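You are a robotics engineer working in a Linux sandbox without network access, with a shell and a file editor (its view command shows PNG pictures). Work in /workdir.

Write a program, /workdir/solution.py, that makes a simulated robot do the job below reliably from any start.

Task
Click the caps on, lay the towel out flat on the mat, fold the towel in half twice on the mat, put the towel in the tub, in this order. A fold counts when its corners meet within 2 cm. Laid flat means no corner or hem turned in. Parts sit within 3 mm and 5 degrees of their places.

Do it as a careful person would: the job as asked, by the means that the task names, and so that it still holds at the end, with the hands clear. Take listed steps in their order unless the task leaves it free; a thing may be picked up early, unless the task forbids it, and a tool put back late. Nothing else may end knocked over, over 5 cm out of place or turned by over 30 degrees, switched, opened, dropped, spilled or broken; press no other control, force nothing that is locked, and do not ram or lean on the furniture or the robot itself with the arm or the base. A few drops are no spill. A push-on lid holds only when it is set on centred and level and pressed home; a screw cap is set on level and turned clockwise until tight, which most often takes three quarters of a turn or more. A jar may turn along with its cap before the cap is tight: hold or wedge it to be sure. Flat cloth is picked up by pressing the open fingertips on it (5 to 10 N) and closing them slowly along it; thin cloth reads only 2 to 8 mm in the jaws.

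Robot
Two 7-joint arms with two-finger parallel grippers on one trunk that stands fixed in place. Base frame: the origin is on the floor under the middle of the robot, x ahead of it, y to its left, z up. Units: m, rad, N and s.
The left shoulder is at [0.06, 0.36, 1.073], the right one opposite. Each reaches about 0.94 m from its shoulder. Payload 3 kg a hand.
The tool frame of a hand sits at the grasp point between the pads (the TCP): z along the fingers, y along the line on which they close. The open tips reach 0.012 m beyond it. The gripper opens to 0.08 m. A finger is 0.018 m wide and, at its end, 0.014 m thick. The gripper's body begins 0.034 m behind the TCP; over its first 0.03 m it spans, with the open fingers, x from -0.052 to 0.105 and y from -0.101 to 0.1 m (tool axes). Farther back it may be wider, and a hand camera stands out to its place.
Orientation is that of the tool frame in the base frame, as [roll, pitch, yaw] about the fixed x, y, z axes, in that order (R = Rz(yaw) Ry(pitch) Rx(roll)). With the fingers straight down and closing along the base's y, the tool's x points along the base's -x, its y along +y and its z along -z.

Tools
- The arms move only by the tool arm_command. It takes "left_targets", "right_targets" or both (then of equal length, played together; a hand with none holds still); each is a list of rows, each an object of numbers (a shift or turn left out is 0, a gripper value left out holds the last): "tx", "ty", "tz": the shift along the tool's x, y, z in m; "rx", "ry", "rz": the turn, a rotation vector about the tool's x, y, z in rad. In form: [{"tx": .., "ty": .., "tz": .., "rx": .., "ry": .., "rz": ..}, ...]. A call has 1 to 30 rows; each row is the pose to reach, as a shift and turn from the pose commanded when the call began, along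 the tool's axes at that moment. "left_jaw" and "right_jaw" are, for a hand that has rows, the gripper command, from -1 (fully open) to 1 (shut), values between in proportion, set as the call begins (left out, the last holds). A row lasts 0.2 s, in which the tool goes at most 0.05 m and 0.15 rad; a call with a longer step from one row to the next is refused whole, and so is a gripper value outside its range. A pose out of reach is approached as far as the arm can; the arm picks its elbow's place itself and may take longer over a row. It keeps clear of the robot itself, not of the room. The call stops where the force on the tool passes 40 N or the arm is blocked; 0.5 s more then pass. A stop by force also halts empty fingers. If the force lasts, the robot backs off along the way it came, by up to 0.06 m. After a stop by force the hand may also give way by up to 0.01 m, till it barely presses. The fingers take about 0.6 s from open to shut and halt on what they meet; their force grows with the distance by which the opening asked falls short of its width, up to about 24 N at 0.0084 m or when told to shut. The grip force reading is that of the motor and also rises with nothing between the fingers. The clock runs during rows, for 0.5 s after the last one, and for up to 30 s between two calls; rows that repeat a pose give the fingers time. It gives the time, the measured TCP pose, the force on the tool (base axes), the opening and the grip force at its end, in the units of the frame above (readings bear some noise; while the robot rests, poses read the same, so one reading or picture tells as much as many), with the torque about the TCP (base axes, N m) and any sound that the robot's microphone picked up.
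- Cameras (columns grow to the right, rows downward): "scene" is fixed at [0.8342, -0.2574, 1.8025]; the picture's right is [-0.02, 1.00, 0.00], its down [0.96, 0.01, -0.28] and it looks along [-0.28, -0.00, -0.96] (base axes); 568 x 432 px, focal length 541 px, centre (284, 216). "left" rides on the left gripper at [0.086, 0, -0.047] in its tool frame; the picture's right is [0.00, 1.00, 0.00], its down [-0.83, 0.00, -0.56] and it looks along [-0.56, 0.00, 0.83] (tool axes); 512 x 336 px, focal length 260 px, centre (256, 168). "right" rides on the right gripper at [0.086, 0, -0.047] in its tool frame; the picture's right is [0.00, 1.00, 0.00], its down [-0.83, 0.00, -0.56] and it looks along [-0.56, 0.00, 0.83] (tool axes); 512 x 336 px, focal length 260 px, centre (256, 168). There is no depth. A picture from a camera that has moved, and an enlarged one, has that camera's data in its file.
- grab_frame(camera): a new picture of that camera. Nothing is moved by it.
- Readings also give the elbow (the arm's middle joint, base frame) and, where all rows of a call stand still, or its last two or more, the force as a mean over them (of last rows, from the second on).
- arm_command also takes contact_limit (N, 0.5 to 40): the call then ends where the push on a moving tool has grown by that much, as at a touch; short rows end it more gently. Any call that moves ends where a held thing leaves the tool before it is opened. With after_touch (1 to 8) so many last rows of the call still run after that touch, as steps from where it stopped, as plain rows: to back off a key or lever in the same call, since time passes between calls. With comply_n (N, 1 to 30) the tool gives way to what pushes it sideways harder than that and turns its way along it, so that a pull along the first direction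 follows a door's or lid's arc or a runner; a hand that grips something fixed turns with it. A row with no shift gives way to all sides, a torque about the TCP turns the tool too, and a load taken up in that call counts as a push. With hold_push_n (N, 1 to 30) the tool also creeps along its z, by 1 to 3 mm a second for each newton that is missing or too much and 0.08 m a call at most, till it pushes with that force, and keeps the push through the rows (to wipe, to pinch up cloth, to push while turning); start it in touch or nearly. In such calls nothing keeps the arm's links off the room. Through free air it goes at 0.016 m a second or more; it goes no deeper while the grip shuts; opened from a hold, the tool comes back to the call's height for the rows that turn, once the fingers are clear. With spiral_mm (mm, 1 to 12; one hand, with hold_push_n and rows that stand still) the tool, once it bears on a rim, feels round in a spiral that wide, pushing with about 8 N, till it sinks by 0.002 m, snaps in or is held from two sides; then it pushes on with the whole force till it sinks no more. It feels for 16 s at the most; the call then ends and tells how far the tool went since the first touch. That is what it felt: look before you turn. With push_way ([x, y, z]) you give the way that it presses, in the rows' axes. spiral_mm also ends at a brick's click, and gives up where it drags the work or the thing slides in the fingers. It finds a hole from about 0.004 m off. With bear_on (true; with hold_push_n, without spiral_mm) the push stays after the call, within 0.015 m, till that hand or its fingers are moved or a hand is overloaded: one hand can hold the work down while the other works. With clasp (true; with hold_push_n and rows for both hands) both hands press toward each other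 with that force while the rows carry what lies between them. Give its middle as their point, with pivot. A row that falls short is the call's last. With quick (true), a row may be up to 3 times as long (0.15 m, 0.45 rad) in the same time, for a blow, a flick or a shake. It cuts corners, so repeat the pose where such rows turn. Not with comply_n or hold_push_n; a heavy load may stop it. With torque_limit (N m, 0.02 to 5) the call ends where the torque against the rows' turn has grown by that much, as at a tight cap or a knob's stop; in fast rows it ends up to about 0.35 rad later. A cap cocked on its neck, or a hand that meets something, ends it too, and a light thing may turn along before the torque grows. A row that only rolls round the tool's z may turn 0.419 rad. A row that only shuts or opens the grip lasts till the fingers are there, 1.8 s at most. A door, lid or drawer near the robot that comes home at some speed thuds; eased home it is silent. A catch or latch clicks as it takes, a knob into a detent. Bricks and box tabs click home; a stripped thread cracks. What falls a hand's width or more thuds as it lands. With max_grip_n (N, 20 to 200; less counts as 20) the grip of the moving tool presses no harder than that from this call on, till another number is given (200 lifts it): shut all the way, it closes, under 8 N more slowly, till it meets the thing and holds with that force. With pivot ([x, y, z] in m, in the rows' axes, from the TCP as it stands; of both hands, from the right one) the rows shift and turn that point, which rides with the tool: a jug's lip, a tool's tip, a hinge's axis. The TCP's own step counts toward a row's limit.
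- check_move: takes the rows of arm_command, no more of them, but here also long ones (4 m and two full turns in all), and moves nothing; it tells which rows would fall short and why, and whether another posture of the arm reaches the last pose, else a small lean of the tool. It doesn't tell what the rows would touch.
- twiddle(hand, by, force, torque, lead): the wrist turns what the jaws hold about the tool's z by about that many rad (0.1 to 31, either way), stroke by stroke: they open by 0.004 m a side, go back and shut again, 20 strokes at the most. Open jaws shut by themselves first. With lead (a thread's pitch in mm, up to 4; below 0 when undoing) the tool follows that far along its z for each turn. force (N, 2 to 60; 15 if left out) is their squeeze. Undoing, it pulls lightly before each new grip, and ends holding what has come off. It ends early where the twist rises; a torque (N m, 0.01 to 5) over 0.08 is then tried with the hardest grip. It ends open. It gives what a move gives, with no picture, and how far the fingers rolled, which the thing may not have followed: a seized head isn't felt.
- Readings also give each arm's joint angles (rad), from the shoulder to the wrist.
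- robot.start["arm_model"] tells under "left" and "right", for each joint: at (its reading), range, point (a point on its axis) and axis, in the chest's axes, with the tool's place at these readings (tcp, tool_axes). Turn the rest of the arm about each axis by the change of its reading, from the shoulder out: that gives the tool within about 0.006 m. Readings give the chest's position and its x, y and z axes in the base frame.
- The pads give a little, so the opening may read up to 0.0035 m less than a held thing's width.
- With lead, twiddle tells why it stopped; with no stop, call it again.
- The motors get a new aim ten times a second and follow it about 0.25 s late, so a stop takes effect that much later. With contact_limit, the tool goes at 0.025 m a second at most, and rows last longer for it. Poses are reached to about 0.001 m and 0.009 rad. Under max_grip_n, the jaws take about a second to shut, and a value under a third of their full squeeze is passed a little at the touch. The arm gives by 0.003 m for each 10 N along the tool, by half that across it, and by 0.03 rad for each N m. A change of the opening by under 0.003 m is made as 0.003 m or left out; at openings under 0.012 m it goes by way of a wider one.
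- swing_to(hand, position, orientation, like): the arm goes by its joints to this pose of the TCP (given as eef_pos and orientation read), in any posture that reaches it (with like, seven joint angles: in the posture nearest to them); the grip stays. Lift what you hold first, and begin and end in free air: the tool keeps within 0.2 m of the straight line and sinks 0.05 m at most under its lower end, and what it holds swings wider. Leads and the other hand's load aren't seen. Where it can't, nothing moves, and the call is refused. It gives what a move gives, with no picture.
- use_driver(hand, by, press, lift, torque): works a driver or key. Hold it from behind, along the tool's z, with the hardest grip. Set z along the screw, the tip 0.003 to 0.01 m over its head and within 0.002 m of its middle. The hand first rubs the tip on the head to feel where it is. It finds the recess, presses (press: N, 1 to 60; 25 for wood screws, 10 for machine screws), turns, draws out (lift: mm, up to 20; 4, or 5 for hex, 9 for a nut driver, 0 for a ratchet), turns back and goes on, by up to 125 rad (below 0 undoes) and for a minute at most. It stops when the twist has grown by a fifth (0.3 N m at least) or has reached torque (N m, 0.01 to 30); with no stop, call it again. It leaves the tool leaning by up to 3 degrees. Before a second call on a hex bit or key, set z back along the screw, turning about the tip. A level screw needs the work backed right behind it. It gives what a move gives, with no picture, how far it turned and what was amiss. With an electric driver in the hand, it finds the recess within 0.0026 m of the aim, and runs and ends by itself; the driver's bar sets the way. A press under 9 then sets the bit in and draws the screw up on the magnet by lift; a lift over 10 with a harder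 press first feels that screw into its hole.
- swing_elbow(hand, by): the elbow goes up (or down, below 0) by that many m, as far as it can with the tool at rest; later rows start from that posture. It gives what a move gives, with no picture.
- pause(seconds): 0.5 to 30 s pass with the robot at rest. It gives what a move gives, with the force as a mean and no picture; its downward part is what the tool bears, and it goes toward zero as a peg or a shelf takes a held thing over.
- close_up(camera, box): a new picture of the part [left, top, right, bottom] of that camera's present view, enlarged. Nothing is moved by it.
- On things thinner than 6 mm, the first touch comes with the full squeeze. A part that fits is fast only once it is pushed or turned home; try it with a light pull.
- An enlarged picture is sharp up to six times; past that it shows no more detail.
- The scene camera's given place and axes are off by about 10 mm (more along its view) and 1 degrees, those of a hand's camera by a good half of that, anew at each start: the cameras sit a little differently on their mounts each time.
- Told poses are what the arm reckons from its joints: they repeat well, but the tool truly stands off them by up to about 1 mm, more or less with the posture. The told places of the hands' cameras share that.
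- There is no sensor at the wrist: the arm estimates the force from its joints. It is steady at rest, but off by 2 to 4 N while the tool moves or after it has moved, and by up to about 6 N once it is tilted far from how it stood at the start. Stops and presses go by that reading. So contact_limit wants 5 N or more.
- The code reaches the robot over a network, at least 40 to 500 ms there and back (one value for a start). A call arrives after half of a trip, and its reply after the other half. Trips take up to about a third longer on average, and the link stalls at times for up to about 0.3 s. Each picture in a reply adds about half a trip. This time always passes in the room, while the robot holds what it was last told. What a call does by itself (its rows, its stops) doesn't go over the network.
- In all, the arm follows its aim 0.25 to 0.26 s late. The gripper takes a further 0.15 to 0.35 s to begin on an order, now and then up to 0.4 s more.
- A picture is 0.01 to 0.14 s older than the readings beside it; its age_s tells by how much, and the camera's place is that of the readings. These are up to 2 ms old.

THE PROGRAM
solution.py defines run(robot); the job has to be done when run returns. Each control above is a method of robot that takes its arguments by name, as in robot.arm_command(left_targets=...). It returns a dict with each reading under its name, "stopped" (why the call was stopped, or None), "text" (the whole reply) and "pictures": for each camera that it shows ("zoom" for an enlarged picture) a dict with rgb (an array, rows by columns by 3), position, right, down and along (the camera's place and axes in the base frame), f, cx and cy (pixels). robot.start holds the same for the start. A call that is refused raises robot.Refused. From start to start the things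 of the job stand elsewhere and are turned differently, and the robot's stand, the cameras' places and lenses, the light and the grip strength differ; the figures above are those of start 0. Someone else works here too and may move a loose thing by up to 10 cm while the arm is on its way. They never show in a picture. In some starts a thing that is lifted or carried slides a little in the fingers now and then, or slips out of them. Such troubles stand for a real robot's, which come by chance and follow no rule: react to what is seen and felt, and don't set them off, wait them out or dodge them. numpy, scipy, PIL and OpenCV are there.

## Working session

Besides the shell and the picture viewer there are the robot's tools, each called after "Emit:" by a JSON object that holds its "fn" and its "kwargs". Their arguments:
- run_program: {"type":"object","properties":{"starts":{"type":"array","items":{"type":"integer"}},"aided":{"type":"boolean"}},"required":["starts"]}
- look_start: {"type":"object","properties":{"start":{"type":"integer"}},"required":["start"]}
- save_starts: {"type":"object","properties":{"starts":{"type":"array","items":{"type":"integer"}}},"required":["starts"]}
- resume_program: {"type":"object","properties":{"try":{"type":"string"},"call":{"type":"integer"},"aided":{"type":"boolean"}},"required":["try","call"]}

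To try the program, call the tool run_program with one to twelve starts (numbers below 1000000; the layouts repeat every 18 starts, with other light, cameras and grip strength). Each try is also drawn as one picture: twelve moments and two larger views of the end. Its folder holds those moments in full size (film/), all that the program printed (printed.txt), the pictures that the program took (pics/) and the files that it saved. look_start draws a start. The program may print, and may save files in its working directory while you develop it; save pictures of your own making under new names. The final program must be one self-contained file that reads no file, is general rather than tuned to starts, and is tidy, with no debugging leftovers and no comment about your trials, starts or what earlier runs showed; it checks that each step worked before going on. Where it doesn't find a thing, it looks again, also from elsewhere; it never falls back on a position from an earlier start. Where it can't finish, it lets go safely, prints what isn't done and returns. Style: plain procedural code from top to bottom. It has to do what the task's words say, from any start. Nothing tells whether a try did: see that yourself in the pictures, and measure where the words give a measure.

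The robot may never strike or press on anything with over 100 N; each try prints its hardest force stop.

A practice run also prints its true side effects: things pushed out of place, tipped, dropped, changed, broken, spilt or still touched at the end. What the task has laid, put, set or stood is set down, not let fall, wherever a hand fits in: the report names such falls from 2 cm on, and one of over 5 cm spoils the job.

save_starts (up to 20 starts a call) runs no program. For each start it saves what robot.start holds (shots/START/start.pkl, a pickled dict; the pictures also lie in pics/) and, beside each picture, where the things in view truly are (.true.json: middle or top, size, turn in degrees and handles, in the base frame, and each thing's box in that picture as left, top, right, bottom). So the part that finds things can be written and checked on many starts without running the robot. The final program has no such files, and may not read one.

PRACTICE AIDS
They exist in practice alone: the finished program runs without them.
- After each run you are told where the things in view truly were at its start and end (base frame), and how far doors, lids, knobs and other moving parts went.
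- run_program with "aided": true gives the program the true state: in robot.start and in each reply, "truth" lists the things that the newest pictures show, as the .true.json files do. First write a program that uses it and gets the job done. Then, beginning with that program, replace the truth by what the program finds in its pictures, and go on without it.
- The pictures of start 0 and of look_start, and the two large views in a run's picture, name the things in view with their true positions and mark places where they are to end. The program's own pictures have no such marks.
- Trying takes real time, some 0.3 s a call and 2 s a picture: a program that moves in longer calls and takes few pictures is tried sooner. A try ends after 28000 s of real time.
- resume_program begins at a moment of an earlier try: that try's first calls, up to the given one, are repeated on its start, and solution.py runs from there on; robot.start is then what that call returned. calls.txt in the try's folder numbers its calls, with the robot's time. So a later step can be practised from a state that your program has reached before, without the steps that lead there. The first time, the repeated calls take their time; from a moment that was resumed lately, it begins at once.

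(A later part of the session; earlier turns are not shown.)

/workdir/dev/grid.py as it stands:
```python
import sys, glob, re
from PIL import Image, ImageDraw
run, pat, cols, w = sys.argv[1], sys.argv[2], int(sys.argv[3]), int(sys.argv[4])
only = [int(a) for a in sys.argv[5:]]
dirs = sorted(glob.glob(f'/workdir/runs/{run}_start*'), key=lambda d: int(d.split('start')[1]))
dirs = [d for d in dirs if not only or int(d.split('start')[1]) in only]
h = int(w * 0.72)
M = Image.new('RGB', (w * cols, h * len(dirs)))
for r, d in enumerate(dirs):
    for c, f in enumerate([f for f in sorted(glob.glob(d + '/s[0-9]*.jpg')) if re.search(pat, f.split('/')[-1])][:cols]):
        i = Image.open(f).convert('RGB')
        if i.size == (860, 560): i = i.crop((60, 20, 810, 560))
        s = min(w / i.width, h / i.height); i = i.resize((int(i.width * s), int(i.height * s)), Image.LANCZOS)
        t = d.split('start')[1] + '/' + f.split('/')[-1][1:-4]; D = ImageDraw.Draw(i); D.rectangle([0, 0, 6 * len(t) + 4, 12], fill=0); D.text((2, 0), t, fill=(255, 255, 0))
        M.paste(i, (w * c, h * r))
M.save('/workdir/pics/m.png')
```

Emit:
{"fn": "run_program", "kwargs": {"starts": [0,1,2,4,6,8,9,10,11,13,15,17], "aided": true}}

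```text
start 0: the program ran to its end; ended at 176 s after 97 calls; force stops 0; side effects: shop towel is still touched; picture: runs/045_start0/film.png
truly, at the start (base frame, m): glue manifold middle [0.608, -0.524, 0.763], turned 174.0 degrees; yellow port cap middle [0.719, -0.497, 0.749], turned -79.0 degrees; yellow port cap middle [0.585, -0.6, 0.749], turned -129.0 degrees; yellow port cap middle [0.468, -0.465, 0.749], turned 120.0 degrees; yellow port cap middle [0.453, -0.558, 0.749], turned -37.0 degrees; towel middle [0.77, 0.027, 0.756], its own corners [[0.745, 0.028, 0.741], [0.714, -0.04, 0.756], [0.729, 0.003, 0.777], [0.832, 0.138, 0.741]], 28% lying open; mat top [0.64, -0.255, 0.741], turned -90.0 degrees; tub middle [0.54, 0.07, 0.765], turned -90.0 degrees; burnt screen middle [0.89, -0.095, 0.765], turned -90.0 degrees; new screen middle [0.875, -0.155, 0.765], turned -90.0 degrees; screen retainer middle [0.92, -0.035, 0.745], turned -90.0 degrees
truly, at the end (base frame, m): glue manifold middle [0.608, -0.524, 0.763], turned 174.0 degrees; yellow port cap middle [0.719, -0.497, 0.749], turned -79.0 degrees; yellow port cap middle [0.585, -0.6, 0.749], turned -129.0 degrees; yellow port cap middle [0.468, -0.465, 0.749], turned 120.0 degrees; yellow port cap middle [0.453, -0.558, 0.749], turned -37.0 degrees; towel middle [0.681, -0.041, 0.757], its own corners [[0.585, -0.129, 0.751], [0.72, 0.044, 0.741], [0.722, 0.074, 0.744], [0.563, -0.16, 0.742]], 30% lying open; mat top [0.64, -0.255, 0.741], turned -90.0 degrees; tub top [0.54, 0.07, 0.744], turned -90.0 degrees; screen retainer middle [0.92, -0.035, 0.745], turned -90.0 degrees; burnt screen middle [0.89, -0.095, 0.765], turned -90.0 degrees; tub middle [0.54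, 0.07, 0.765], turned -90.0 degrees; new screen middle [0.875, -0.155, 0.765], turned -90.0 degrees; glue filter base middle [0.895, -0.27, 0.803], turned -90.0 degrees; filter bell middle [0.885, -0.395, 0.777], turned -90.0 degrees; leaflet middle [1.079, -0.255, 0.873], turned -90.0 degrees

start 1: the program ran to its end; ended at 289 s after 151 calls; force stops 0; side effects: none; picture: runs/045_start1/film.png
truly, at the start (base frame, m): glue manifold middle [0.603, -0.413, 0.763], turned -91.0 degrees; yellow port cap middle [0.523, -0.399, 0.749], turned -16.0 degrees; yellow port cap middle [0.415, -0.439, 0.749], turned 48.0 degrees; yellow port cap middle [0.362, -0.449, 0.749], turned -148.0 degrees; yellow port cap middle [0.371, -0.409, 0.749], turned 178.0 degrees; towel middle [0.683, 0.158, 0.756], its own corners [[0.659, 0.152, 0.741], [0.666, 0.093, 0.78], [0.669, 0.089, 0.774], [0.68, 0.276, 0.741]], 28% lying open; mat top [0.54, -0.155, 0.741], turned -90.0 degrees; tub top [0.44, 0.17, 0.744], turned -90.0 degrees; tub middle [0.44, 0.17, 0.765], turned -90.0 degrees; scrap tray middle [0.72, -0.425, 0.755], turned -90.0 degrees; filter bell middle [0.785, -0.295, 0.777], turned -90.0 degrees; black thumb nut middle [0.815, -0.36, 0.749], turned -90.0 degrees; rubber stamp middle [0.49, 0.455, 0.918], turned -90.0 degrees; burnt screen middle [0.79, 0.005, 0.765], turned -90.0 degrees; new screen middle [0.775, -0.055, 0.765], turned -90.0 degrees; test record slip middle [0.375, 0.44, 0.881], its own corners [[0.325, 0.474, 0.88], [0.325, 0.406, 0.881], [0.425, 0.406, 0.88], [0.425, 0.474, 0.88]], 100% lying open
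truly, at the end (base frame, m): glue manifold middle [0.603, -0.413, 0.763], turned -91.0 degrees; yellow port cap middle [0.523, -0.399, 0.749], turned -16.0 degrees; yellow port cap middle [0.415, -0.439, 0.749], turned 48.0 degrees; yellow port cap middle [0.362, -0.449, 0.749], turned -148.0 degrees; yellow port cap middle [0.371, -0.409, 0.749], turned 178.0 degrees; towel middle [0.6, -0.158, 0.749], its own corners [[0.608, -0.237, 0.748], [0.557, -0.33, 0.743], [0.453, -0.057, 0.752], [0.659, -0.001, 0.742]], 59% lying open; mat top [0.54, -0.155, 0.741], turned -90.0 degrees; tub top [0.44, 0.17, 0.744], turned -90.0 degrees; test record slip middle [0.375, 0.44, 0.881], its own corners [[0.325, 0.474, 0.88], [0.325, 0.406, 0.881], [0.425, 0.406, 0.88], [0.425, 0.474, 0.88]], 100% lying open; rubber stamp middle [0.49, 0.455, 0.918], turned -90.0 degrees; tub middle [0.44, 0.17, 0.765], turned -90.0 degrees; filter bell middle [0.785, -0.295, 0.777], turned -90.0 degrees; glue filter base middle [0.795, -0.17, 0.803], turned -90.0 degrees; scrap tray middle [0.72, -0.425, 0.755], turned -90.0 degrees; new screen middle [0.775, -0.055, 0.765], turned -90.0 degrees; black thumb nut middle [0.815, -0.36, 0.749], turned -90.0 degrees

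start 2: the program ran to its end; ended at 225 s after 127 calls; force stops 1, the hardest at 40 N; side effects: none; picture: runs/045_start2/film.png
truly, at the start (base frame, m): glue manifold middle [0.472, -0.353, 0.764], turned -76.0 degrees; yellow port cap middle [0.345, -0.493, 0.749], turned -166.0 degrees; yellow port cap middle [0.463, -0.461, 0.749], turned 159.0 degrees; yellow port cap middle [0.516, -0.494, 0.749], turned -116.0 degrees; yellow port cap middle [0.598, -0.404, 0.749], turned 155.0 degrees; towel middle [0.661, 0.234, 0.758], its own corners [[0.644, 0.229, 0.741], [0.655, 0.162, 0.757], [0.633, 0.174, 0.763], [0.666, 0.358, 0.741]], 26% lying open; mat top [0.54, -0.155, 0.741], turned -90.0 degrees; tub top [0.44, 0.17, 0.744], turned -90.0 degrees; tub middle [0.44, 0.17, 0.765], turned -90.0 degrees; scrap tray middle [0.72, -0.425, 0.755], turned -90.0 degrees; filter bell middle [0.785, -0.295, 0.777], turned -90.0 degrees
truly, at the end (base frame, m): glue manifold middle [0.472, -0.353, 0.764], turned -76.0 degrees; yellow port cap middle [0.345, -0.493, 0.749], turned -166.0 degrees; yellow port cap middle [0.463, -0.461, 0.749], turned 159.0 degrees; yellow port cap middle [0.516, -0.494, 0.749], turned -116.0 degrees; yellow port cap middle [0.598, -0.404, 0.749], turned 155.0 degrees; towel middle [0.556, -0.124, 0.744], its own corners [[0.638, 0.005, 0.763], [0.663, -0.271, 0.743], [0.428, -0.271, 0.742], [0.429, 0.008, 0.742]], 85% lying open; mat top [0.54, -0.155, 0.741], turned -90.0 degrees; tub top [0.44, 0.17, 0.744], turned -90.0 degrees; test record slip middle [0.375, 0.44, 0.881], its own corners [[0.325, 0.474, 0.88], [0.325, 0.406, 0.881], [0.425, 0.406, 0.88], [0.425, 0.474, 0.88]], 100% lying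 open; tub middle [0.44, 0.17, 0.765], turned -90.0 degrees; filter bell middle [0.785, -0.295, 0.777], turned -90.0 degrees; glue filter base middle [0.795, -0.17, 0.803], turned -90.0 degrees; new screen middle [0.775, -0.055, 0.765], turned -90.0 degrees; scrap tray middle [0.72, -0.425, 0.755], turned -90.0 degrees; burnt screen middle [0.79, 0.005, 0.765], turned -90.0 degrees

start 4: the program ran to its end; ended at 186 s after 91 calls; force stops 0; side effects: none; picture: runs/045_start4/film.png
truly, at the start (base frame, m): glue manifold middle [0.511, -0.686, 0.763], turned -92.0 degrees; yellow port cap middle [0.326, -0.628, 0.749], turned 34.0 degrees; yellow port cap middle [0.4, -0.68, 0.749], turned -173.0 degrees; yellow port cap middle [0.38, -0.747, 0.749], turned 62.0 degrees; yellow port cap middle [0.321, -0.747, 0.749], turned 97.0 degrees; towel middle [0.605, -0.123, 0.755], its own corners [[0.588, -0.118, 0.741], [0.568, -0.193, 0.743], [0.555, -0.166, 0.759], [0.669, -0.017, 0.741]], 28% lying open; mat top [0.49, -0.405, 0.741], turned -90.0 degrees; tub top [0.39, -0.08, 0.744], turned -90.0 degrees; burnt screen middle [0.74, -0.245, 0.765], turned -90.0 degrees; tub middle [0.39, -0.08, 0.765], turned -90.0 degrees; screen retainer middle [0.77, -0.185, 0.745], turned -90.0 degrees; new screen middle [0.725, -0.305, 0.765], turned -90.0 degrees; filter bell middle [0.735, -0.545, 0.777], turned -90.0 degrees; glue filter base middle [0.745, -0.42, 0.803], turned -90.0 degrees; scrap tray middle [0.67, -0.675, 0.755], turned -90.0 degrees
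truly, at the end (base frame, m): glue manifold middle [0.511, -0.686, 0.763], turned -92.0 degrees; yellow port cap middle [0.326, -0.628, 0.749], turned 34.0 degrees; yellow port cap middle [0.4, -0.68, 0.749], turned -173.0 degrees; yellow port cap middle [0.38, -0.747, 0.749], turned 62.0 degrees; yellow port cap middle [0.321, -0.747, 0.749], turned 97.0 degrees; towel middle [0.576, -0.348, 0.755], its own corners [[0.526, -0.336, 0.744], [0.608, -0.534, 0.742], [0.516, -0.335, 0.742], [0.586, -0.166, 0.741]], 35% lying open; mat top [0.49, -0.405, 0.741], turned -90.0 degrees; tub top [0.39, -0.08, 0.744], turned -90.0 degrees; test record slip middle [0.325, 0.19, 0.881], its own corners [[0.275, 0.224, 0.88], [0.275, 0.156, 0.881], [0.375, 0.156, 0.88], [0.375, 0.224, 0.88]], 100% lying open; test record slip middle [0.329, 0.262, 0.881], its own corners [[0.279, 0.296, 0.88], [0.279, 0.228, 0.88], [0.379, 0.228, 0.88], [0.379, 0.296, 0.88]], 100% lying open; filter bell middle [0.735, -0.545, 0.777], turned -90.0 degrees; glue filter base middle [0.745, -0.42, 0.803], turned -90.0 degrees; new screen middle [0.725, -0.305, 0.765], turned -90.0 degrees; burnt screen middle [0.74, -0.245, 0.765], turned -90.0 degrees; tub middle [0.39, -0.08, 0.765], turned -90.0 degrees; scrap tray middle [0.67, -0.675, 0.755], turned -90.0 degrees

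start 6: the program ran to its end; ended at 207 s after 105 calls; force stops 0; side effects: none; picture: runs/045_start6/film.png
truly, at the start (base frame, m): glue manifold middle [0.509, -0.645, 0.763], turned -156.0 degrees; yellow port cap middle [0.399, -0.646, 0.749], turned 127.0 degrees; yellow port cap middle [0.591, -0.726, 0.749], turned -78.0 degrees; yellow port cap middle [0.301, -0.748, 0.749], turned 177.0 degrees; yellow port cap middle [0.512, -0.74, 0.749], turned -138.0 degrees; towel middle [0.624, -0.042, 0.755], its own corners [[0.601, -0.036, 0.741], [0.562, -0.103, 0.748], [0.595, -0.05, 0.765], [0.691, 0.048, 0.741]], 28% lying open; mat top [0.49, -0.405, 0.741], turned -90.0 degrees; tub top [0.39, -0.08, 0.744], turned -90.0 degrees; tub middle [0.39, -0.08, 0.765], turned -90.0 degrees; burnt screen middle [0.74, -0.245, 0.765], turned -90.0 degrees; screen retainer middle [0.77, -0.185, 0.745], turned -90.0 degrees; new screen middle [0.725, -0.305, 0.765], turned -90.0 degrees; test record slip middle [0.329, 0.262, 0.881], its own corners [[0.279, 0.296, 0.88], [0.279, 0.228, 0.88], [0.379, 0.228, 0.88], [0.379, 0.296, 0.88]], 100% lying open
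truly, at the end (base frame, m): glue manifold middle [0.509, -0.645, 0.763], turned -156.0 degrees; yellow port cap middle [0.399, -0.646, 0.749], turned 127.0 degrees; yellow port cap middle [0.591, -0.726, 0.749], turned -78.0 degrees; yellow port cap middle [0.301, -0.748, 0.749], turned 177.0 degrees; yellow port cap middle [0.512, -0.74, 0.749], turned -138.0 degrees; towel middle [0.496, -0.281, 0.753], its own corners [[0.483, -0.259, 0.742], [0.601, -0.114, 0.745], [0.477, -0.254, 0.743], [0.331, -0.392, 0.752]], 35% lying open; mat top [0.49, -0.405, 0.741], turned -90.0 degrees; tub top [0.39, -0.08, 0.744], turned -90.0 degrees; rubber stamp middle [0.44, 0.205, 0.918], turned -90.0 degrees; test record slip middle [0.325, 0.19, 0.881], its own corners [[0.275, 0.224, 0.88], [0.275, 0.156, 0.881], [0.375, 0.156, 0.88], [0.375, 0.224, 0.88]], 100% lying open; test record slip middle [0.329, 0.262, 0.881], its own corners [[0.279, 0.296, 0.88], [0.279, 0.228, 0.88], [0.379, 0.228, 0.88], [0.379, 0.296, 0.88]], 100% lying open; tub middle [0.39, -0.08, 0.765], turned -90.0 degrees; new screen middle [0.725, -0.305, 0.765], turned -90.0 degrees; burnt screen middle [0.74, -0.245, 0.765], turned -90.0 degrees; glue filter base middle [0.745, -0.42, 0.803], turned -90.0 degrees

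start 8: the program ran to its end; ended at 210 s after 102 calls; force stops 1, the hardest at 40 N; side effects: none; picture: runs/045_start8/film.png
truly, at the start (base frame, m): glue manifold middle [0.451, -0.539, 0.763], turned -9.0 degrees; yellow port cap middle [0.357, -0.612, 0.749], turned 35.0 degrees; yellow port cap middle [0.571, -0.567, 0.749], turned 46.0 degrees; yellow port cap middle [0.414, -0.646, 0.749], turned 119.0 degrees; yellow port cap middle [0.546, -0.642, 0.749], turned 9.0 degrees; towel middle [0.588, -0.02, 0.755], its own corners [[0.57, -0.016, 0.741], [0.535, -0.076, 0.755], [0.553, -0.078, 0.753], [0.633, 0.084, 0.741]], 28% lying open; mat top [0.49, -0.305, 0.741], turned -90.0 degrees; tub top [0.39, 0.02, 0.744], turned -90.0 degrees; tub middle [0.39, 0.02, 0.765], turned -90.0 degrees; rubber stamp middle [0.44, 0.305, 0.918], turned -90.0 degrees; scrap tray middle [0.67, -0.575, 0.755], turned -90.0 degrees; burnt screen middle [0.74, -0.145, 0.765], turned -90.0 degrees; filter bell middle [0.735, -0.445, 0.777], turned -90.0 degrees; new screen middle [0.725, -0.205, 0.765], turned -90.0 degrees; test record slip middle [0.325, 0.29, 0.881], its own corners [[0.275, 0.324, 0.88], [0.275, 0.256, 0.881], [0.375, 0.256, 0.88], [0.375, 0.324, 0.88]], 100% lying open; screen retainer middle [0.77, -0.085, 0.745], turned -90.0 degrees
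truly, at the end (base frame, m): glue manifold middle [0.451, -0.539, 0.763], turned -9.0 degrees; yellow port cap middle [0.357, -0.612, 0.749], turned 35.0 degrees; yellow port cap middle [0.571, -0.567, 0.749], turned 46.0 degrees; yellow port cap middle [0.414, -0.646, 0.749], turned 119.0 degrees; yellow port cap middle [0.546, -0.642, 0.749], turned 9.0 degrees; towel middle [0.562, -0.332, 0.747], its own corners [[0.652, -0.441, 0.745], [0.371, -0.41, 0.752], [0.631, -0.424, 0.753], [0.677, -0.171, 0.761]], 50% lying open; mat top [0.49, -0.305, 0.741], turned -90.0 degrees; tub top [0.39, 0.02, 0.744], turned -90.0 degrees; rubber stamp middle [0.44, 0.305, 0.918], turned -90.0 degrees; test record slip middle [0.325, 0.29, 0.881], its own corners [[0.275, 0.324, 0.88], [0.275, 0.256, 0.881], [0.375, 0.256, 0.88], [0.375, 0.324, 0.88]], 100% lying open; test record slip middle [0.329, 0.362, 0.881], its own corners [[0.279, 0.396, 0.88], [0.279, 0.328, 0.88], [0.379, 0.328, 0.88], [0.379, 0.396, 0.88]], 100% lying open; ink pad middle [0.435, 0.405, 0.886], turned -88.0 degrees; stem guide block middle [0.54, 0.385, 0.895], turned -96.0 degrees; test record slip middle [0.325, 0.434, 0.881], its own corners [[0.275, 0.468, 0.88], [0.275, 0.4, 0.88], [0.375, 0.4, 0.88], [0.375, 0.468, 0.88]], 100% lying open; tub middle [0.39, 0.02, 0.765], turned -90.0 degrees; new screen middle [0.725, -0.205, 0.765], turned -90.0 degrees

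start 9: the program ran to its end; ended at 166 s after 95 calls; force stops 0; side effects: none; picture: runs/045_start9/film.png
truly, at the start (base frame, m): glue manifold middle [0.58, -0.519, 0.763], turned -151.0 degrees; yellow port cap middle [0.47, -0.557, 0.749], turned -110.0 degrees; yellow port cap middle [0.372, -0.393, 0.749], turned 66.0 degrees; yellow port cap middle [0.572, -0.432, 0.749], turned -64.0 degrees; yellow port cap middle [0.418, -0.428, 0.749], turned 24.0 degrees; towel middle [0.69, 0.085, 0.755], its own corners [[0.668, 0.085, 0.741], [0.657, 0.012, 0.749], [0.654, 0.031, 0.752], [0.738, 0.179, 0.741]], 27% lying open; mat top [0.59, -0.205, 0.741], turned -90.0 degrees; tub top [0.49, 0.12, 0.744], turned -90.0 degrees; tub middle [0.49, 0.12, 0.765], turned -90.0 degrees; test record slip middle [0.425, 0.39, 0.881], its own corners [[0.375, 0.424, 0.88], [0.375, 0.356, 0.881], [0.475, 0.356, 0.88], [0.475, 0.424, 0.88]], 100% lying open; rubber stamp middle [0.54, 0.405, 0.918], turned -90.0 degrees; test record slip middle [0.429, 0.462, 0.881], its own corners [[0.379, 0.496, 0.88], [0.379, 0.428, 0.88], [0.479, 0.428, 0.88], [0.479, 0.496, 0.88]], 100% lying open
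truly, at the end (base frame, m): glue manifold middle [0.58, -0.519, 0.763], turned -151.0 degrees; yellow port cap middle [0.47, -0.557, 0.749], turned -110.0 degrees; yellow port cap middle [0.572, -0.432, 0.749], turned -64.0 degrees; yellow port cap middle [0.418, -0.428, 0.749], turned 24.0 degrees; towel middle [0.641, -0.201, 0.749], its own corners [[0.659, -0.125, 0.744], [0.606, -0.204, 0.742], [0.455, -0.255, 0.749], [0.728, -0.344, 0.744]], 57% lying open; mat top [0.59, -0.205, 0.741], turned -90.0 degrees; tub top [0.49, 0.12, 0.744], turned -90.0 degrees; test record slip middle [0.425, 0.39, 0.881], its own corners [[0.375, 0.424, 0.88], [0.375, 0.356, 0.881], [0.475, 0.356, 0.88], [0.475, 0.424, 0.88]], 100% lying open; rubber stamp middle [0.54, 0.405, 0.918], turned -90.0 degrees; test record slip middle [0.429, 0.462, 0.881], its own corners [[0.379, 0.496, 0.88], [0.379, 0.428, 0.88], [0.479, 0.428, 0.88], [0.479, 0.496, 0.88]], 100% lying open; tub middle [0.49, 0.12, 0.765], turned -90.0 degrees; test record slip middle [0.425, 0.534, 0.881], its own corners [[0.375, 0.568, 0.88], [0.375, 0.5, 0.88], [0.475, 0.5, 0.88], [0.475, 0.568, 0.88]], 100% lying open; filter bell middle [0.835, -0.345, 0.777], turned -90.0 degrees; scrap tray middle [0.77, -0.475, 0.755], turned -90.0 degrees; glue filter base middle [0.845, -0.22, 0.803], turned -90.0 degrees; new screen middle [0.825, -0.105, 0.765], turned -90.0 degrees

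start 10: the program ran to its end; ended at 192 s after 92 calls; force stops 0; side effects: none; picture: runs/045_start10/film.png
truly, at the start (base frame, m): glue manifold middle [0.615, -0.501, 0.764], turned -143.0 degrees; yellow port cap middle [0.693, -0.644, 0.749], turned -116.0 degrees; yellow port cap middle [0.513, -0.521, 0.749], turned -1.0 degrees; yellow port cap middle [0.472, -0.533, 0.749], turned -5.0 degrees; yellow port cap middle [0.595, -0.611, 0.749], turned 43.0 degrees; towel middle [0.743, -0.022, 0.755], its own corners [[0.722, -0.019, 0.741], [0.71, -0.094, 0.744], [0.711, -0.079, 0.749], [0.802, 0.087, 0.741]], 29% lying open; mat top [0.64, -0.305, 0.741], turned -90.0 degrees; tub top [0.54, 0.02, 0.744], turned -90.0 degrees; tub middle [0.54, 0.02, 0.765], turned -90.0 degrees; test record slip middle [0.475, 0.29, 0.881], its own corners [[0.425, 0.324, 0.88], [0.425, 0.256, 0.881], [0.525, 0.256, 0.88], [0.525, 0.324, 0.88]], 100% lying open
truly, at the end (base frame, m): glue manifold middle [0.615, -0.501, 0.764], turned -143.0 degrees; yellow port cap middle [0.693, -0.644, 0.749], turned -116.0 degrees; yellow port cap middle [0.513, -0.521, 0.749], turned -1.0 degrees; yellow port cap middle [0.472, -0.533, 0.749], turned -5.0 degrees; yellow port cap middle [0.595, -0.611, 0.749], turned 43.0 degrees; towel middle [0.718, -0.145, 0.752], its own corners [[0.723, -0.112, 0.744], [0.781, 0.036, 0.741], [0.632, -0.081, 0.747], [0.667, -0.342, 0.742]], 54% lying open; mat top [0.64, -0.305, 0.741], turned -90.0 degrees; tub top [0.54, 0.02, 0.744], turned -90.0 degrees; test record slip middle [0.475, 0.29, 0.881], its own corners [[0.425, 0.324, 0.88], [0.425, 0.256, 0.881], [0.525, 0.256, 0.88], [0.525, 0.324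, 0.88]], 100% lying open; new screen middle [0.875, -0.205, 0.765], turned -90.0 degrees; burnt screen middle [0.89, -0.145, 0.765], turned -90.0 degrees; glue filter base middle [0.895, -0.32, 0.803], turned -90.0 degrees; tub middle [0.54, 0.02, 0.765], turned -90.0 degrees; filter bell middle [0.885, -0.445, 0.777], turned -90.0 degrees; screen retainer middle [0.92, -0.085, 0.745], turned -90.0 degrees

start 11: the program ran to its end; ended at 187 s after 110 calls; force stops 0; side effects: none; picture: runs/045_start11/film.png
truly, at the start (base frame, m): glue manifold middle [0.615, -0.455, 0.763], turned 180.0 degrees; yellow port cap middle [0.508, -0.468, 0.749], turned 63.0 degrees; yellow port cap middle [0.428, -0.509, 0.749], turned -159.0 degrees; yellow port cap middle [0.672, -0.406, 0.749], turned -114.0 degrees; yellow port cap middle [0.582, -0.528, 0.749], turned 164.0 degrees; towel middle [0.732, 0.121, 0.756], its own corners [[0.71, 0.115, 0.741], [0.7, 0.067, 0.757], [0.713, 0.048, 0.754], [0.735, 0.238, 0.741]], 28% lying open; mat top [0.59, -0.205, 0.741], turned -90.0 degrees; tub top [0.49, 0.12, 0.744], turned -90.0 degrees; tub middle [0.49, 0.12, 0.765], turned -90.0 degrees; test record slip middle [0.425, 0.39, 0.881], its own corners [[0.375, 0.424, 0.88], [0.375, 0.356, 0.881], [0.475, 0.356, 0.88], [0.475, 0.424, 0.88]], 100% lying open; scrap tray middle [0.77, -0.475, 0.755], turned -90.0 degrees; filter bell middle [0.835, -0.345, 0.777], turned -90.0 degrees
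truly, at the end (base frame, m): glue manifold middle [0.615, -0.455, 0.763], turned 180.0 degrees; yellow port cap middle [0.508, -0.468, 0.749], turned 63.0 degrees; yellow port cap middle [0.428, -0.509, 0.749], turned -159.0 degrees; yellow port cap middle [0.672, -0.406, 0.749], turned -114.0 degrees; yellow port cap middle [0.582, -0.528, 0.749], turned 164.0 degrees; towel middle [0.635, -0.25, 0.753], its own corners [[0.613, -0.323, 0.743], [0.5, -0.368, 0.753], [0.593, -0.312, 0.745], [0.774, -0.127, 0.765]], 36% lying open; mat top [0.59, -0.205, 0.741], turned -90.0 degrees; tub top [0.49, 0.12, 0.744], turned -90.0 degrees; test record slip middle [0.425, 0.39, 0.881], its own corners [[0.375, 0.424, 0.88], [0.375, 0.356, 0.881], [0.475, 0.356, 0.88], [0.475, 0.424, 0.88]], 100% lying open; tub middle [0.49, 0.12, 0.765], turned -90.0 degrees; filter bell middle [0.835, -0.345, 0.777], turned -90.0 degrees; scrap tray middle [0.77, -0.475, 0.755], turned -90.0 degrees; glue filter base middle [0.845, -0.22, 0.803], turned -90.0 degrees; black thumb nut middle [0.865, -0.41, 0.749], turned -90.0 degrees; new screen middle [0.825, -0.105, 0.765], turned -90.0 degrees

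start 13: the program ran to its end; ended at 143 s after 70 calls; force stops 0; side effects: shop towel is still touched; picture: runs/045_start13/film.png
truly, at the start (base frame, m): glue manifold middle [0.59, -0.35, 0.764], turned -138.0 degrees; yellow port cap middle [0.32, -0.457, 0.749], turned -133.0 degrees; yellow port cap middle [0.409, -0.379, 0.749], turned -95.0 degrees; yellow port cap middle [0.572, -0.497, 0.749], turned -169.0 degrees; yellow port cap middle [0.487, -0.389, 0.749], turned -4.0 degrees; towel middle [0.668, 0.179, 0.756], its own corners [[0.645, 0.176, 0.741], [0.628, 0.117, 0.767], [0.646, 0.11, 0.758], [0.714, 0.3, 0.741]], 31% lying open; mat top [0.54, -0.155, 0.741], turned -90.0 degrees; tub top [0.44, 0.17, 0.744], turned -90.0 degrees; burnt screen middle [0.79, 0.005, 0.765], turned -90.0 degrees; new screen middle [0.775, -0.055, 0.765], turned -90.0 degrees; scrap tray middle [0.72, -0.425, 0.755], turned -90.0 degrees; tub middle [0.44, 0.17, 0.765], turned -90.0 degrees; screen retainer middle [0.82, 0.065, 0.745], turned -90.0 degrees; glue filter base middle [0.795, -0.17, 0.803], turned -90.0 degrees; filter bell middle [0.785, -0.295, 0.777], turned -90.0 degrees
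truly, at the end (base frame, m): glue manifold middle [0.59, -0.35, 0.764], turned -138.0 degrees; yellow port cap middle [0.32, -0.457, 0.749], turned -133.0 degrees; yellow port cap middle [0.409, -0.379, 0.749], turned -95.0 degrees; yellow port cap middle [0.572, -0.497, 0.749], turned -169.0 degrees; yellow port cap middle [0.487, -0.389, 0.749], turned -4.0 degrees; towel middle [0.566, 0.012, 0.754], its own corners [[0.546, -0.019, 0.747], [0.454, -0.157, 0.744], [0.566, 0.019, 0.742], [0.678, 0.182, 0.755]], 52% lying open; mat top [0.54, -0.155, 0.741], turned -90.0 degrees; tub top [0.44, 0.17, 0.744], turned -90.0 degrees; screen retainer middle [0.82, 0.065, 0.745], turned -90.0 degrees; burnt screen middle [0.79, 0.005, 0.765], turned -90.0 degrees; tub middle [0.44, 0.17, 0.765], turned -90.0 degrees; new screen middle [0.775, -0.055, 0.765], turned -90.0 degrees; glue filter base middle [0.795, -0.17, 0.803], turned -90.0 degrees; rubber stamp middle [0.49, 0.455, 0.918], turned -90.0 degrees; filter bell middle [0.785, -0.295, 0.777], turned -90.0 degrees; test record slip middle [0.375, 0.44, 0.881], its own corners [[0.325, 0.474, 0.88], [0.325, 0.406, 0.881], [0.425, 0.406, 0.88], [0.425, 0.474, 0.88]], 100% lying open
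truly, parts that move: press lever turns from 0 (shut) to 105 (open) degrees: -0 at the start, -0 to -0 on the way, -0 at the end

start 15: the program ran to its end; ended at 161 s after 83 calls; force stops 0; side effects: shop towel is still touched; picture: runs/045_start15/film.png
truly, at the start (base frame, m): glue manifold middle [0.549, -0.657, 0.763], turned 98.0 degrees; yellow port cap middle [0.64, -0.639, 0.749], turned -30.0 degrees; yellow port cap middle [0.411, -0.626, 0.749], turned -138.0 degrees; yellow port cap middle [0.359, -0.708, 0.749], turned -63.0 degrees; yellow port cap middle [0.471, -0.627, 0.749], turned 5.0 degrees; towel middle [0.711, -0.031, 0.755], its own corners [[0.69, -0.037, 0.741], [0.692, -0.111, 0.743], [0.672, -0.082, 0.761], [0.751, 0.063, 0.741]], 28% lying open; mat top [0.54, -0.355, 0.741], turned -90.0 degrees; tub top [0.44, -0.03, 0.744], turned -90.0 degrees; rubber stamp middle [0.49, 0.255, 0.918], turned -90.0 degrees; tub middle [0.44, -0.03, 0.765], turned -90.0 degrees; test record slip middle [0.375, 0.24, 0.881], its own corners [[0.325, 0.274, 0.88], [0.325, 0.206, 0.881], [0.425, 0.206, 0.88], [0.425, 0.274, 0.88]], 100% lying open; stem guide block middle [0.59, 0.335, 0.895], turned -96.0 degrees; scrap tray middle [0.72, -0.625, 0.755], turned -90.0 degrees; filter bell middle [0.785, -0.495, 0.777], turned -90.0 degrees; burnt screen middle [0.79, -0.195, 0.765], turned -90.0 degrees; screen retainer middle [0.82, -0.135, 0.745], turned -90.0 degrees
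truly, at the end (base frame, m): glue manifold middle [0.549, -0.657, 0.763], turned 98.0 degrees; yellow port cap middle [0.64, -0.639, 0.749], turned -30.0 degrees; yellow port cap middle [0.411, -0.626, 0.749], turned -138.0 degrees; yellow port cap middle [0.359, -0.708, 0.749], turned -63.0 degrees; yellow port cap middle [0.471, -0.627, 0.749], turned 5.0 degrees; towel middle [0.616, -0.299, 0.754], its own corners [[0.496, -0.272, 0.742], [0.643, -0.497, 0.75], [0.513, -0.313, 0.758], [0.645, -0.11, 0.781]], 42% lying open; mat top [0.54, -0.355, 0.741], turned -90.0 degrees; tub top [0.44, -0.03, 0.744], turned -90.0 degrees; burnt screen middle [0.79, -0.195, 0.765], turned -90.0 degrees; screen retainer middle [0.82, -0.135, 0.745], turned -90.0 degrees; new screen middle [0.775, -0.255, 0.765], turned -90.0 degrees; tub middle [0.44, -0.03, 0.765], turned -90.0 degrees; glue filter base middle [0.795, -0.37, 0.803], turned -90.0 degrees; filter bell middle [0.785, -0.495, 0.777], turned -90.0 degrees; leaflet middle [0.979, -0.355, 0.873], turned -90.0 degrees; rubber stamp middle [0.49, 0.255, 0.918], turned -90.0 degrees

start 17: the program ran to its end; ended at 281 s after 144 calls; force stops 0; side effects: none; picture: runs/045_start17/film.png
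truly, at the start (base frame, m): glue manifold middle [0.686, -0.446, 0.763], turned -135.0 degrees; yellow port cap middle [0.533, -0.4, 0.749], turned 4.0 degrees; yellow port cap middle [0.457, -0.408, 0.749], turned 148.0 degrees; yellow port cap middle [0.572, -0.359, 0.749], turned -165.0 degrees; yellow port cap middle [0.524, -0.499, 0.749], turned 76.0 degrees; towel middle [0.749, 0.189, 0.756], its own corners [[0.728, 0.186, 0.741], [0.739, 0.105, 0.758], [0.706, 0.155, 0.765], [0.796, 0.308, 0.741]], 28% lying open; mat top [0.64, -0.155, 0.741], turned -90.0 degrees; tub middle [0.54, 0.17, 0.765], turned -90.0 degrees; burnt screen middle [0.89, 0.005, 0.765], turned -90.0 degrees; new screen middle [0.875, -0.055, 0.765], turned -90.0 degrees; screen retainer middle [0.92, 0.065, 0.745], turned -90.0 degrees; glue filter base middle [0.895, -0.17, 0.803], turned -90.0 degrees; filter bell middle [0.885, -0.295, 0.777], turned -90.0 degrees
truly, at the end (base frame, m): glue manifold middle [0.686, -0.446, 0.763], turned -135.0 degrees; yellow port cap middle [0.533, -0.4, 0.749], turned 4.0 degrees; yellow port cap middle [0.457, -0.408, 0.749], turned 148.0 degrees; yellow port cap middle [0.572, -0.359, 0.749], turned -165.0 degrees; yellow port cap middle [0.524, -0.499, 0.749], turned 76.0 degrees; towel middle [0.598, -0.158, 0.749], its own corners [[0.558, -0.243, 0.745], [0.506, -0.311, 0.742], [0.499, -0.015, 0.747], [0.742, -0.121, 0.77]], 58% lying open; mat top [0.64, -0.155, 0.741], turned -90.0 degrees; tub top [0.54, 0.17, 0.744], turned -90.0 degrees; tub middle [0.54, 0.17, 0.765], turned -90.0 degrees; filter bell middle [0.885, -0.295, 0.777], turned -90.0 degrees; scrap tray middle [0.82, -0.425, 0.755], turned -90.0 degrees;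 glue filter base middle [0.895, -0.17, 0.803], turned -90.0 degrees
```

```bash
cd /workdir; python3 dev/grid.py 045 . 6 320 0 1 2 4 6 8; cp pics/m.png pics/m1.png; python3 dev/grid.py 045 . 6 320 9 10 11 13 15 17; grep -h hover runs/045_start{0,1,2,4,6,8,9,10,11,13,15,17}/notes.txt | cut -c8- | tr '\n' '|'; grep "ODD\|FAILED\|CRASH\|NO PEEL\|no smooth" runs/045_start*/notes.txt | cut -c9-130
```

```text
hover 0.002 away T|hover 0.003 away F|hover 0.001 away T|hover 0.002 away T|hover 0.003 away T|hover 0.003 away T|hover 0.003 away T|hover 0.002 away T|hover 0.001 away T|hover 0.001 away F|hover 0.002 away F|hover 0.001 away T|_start0/notes.txt:[39 67s] NO PEEL WAY
_start10/notes.txt:[42 81s] NO PEEL WAY
_start17/notes.txt:[125 249s] ODD row 16 (left hand): the held thing left the tool; the commanded  
_start17/notes.txt:[125 253s] CARRY FAILED stopped in row 16 (left hand): the held thing left the tool; the commanded pose
_start2/notes.txt:[42 81s] ODD  ['left hand out of reach, approached as far as the arm can: row 2 (row 2: the arm would me
_start6/notes.txt:[60 114s] NO PEEL WAY
_start8/notes.txt:[60 120s] NO PEEL WAY
_start9/notes.txt:[70 120s] NO PEEL WAY
```

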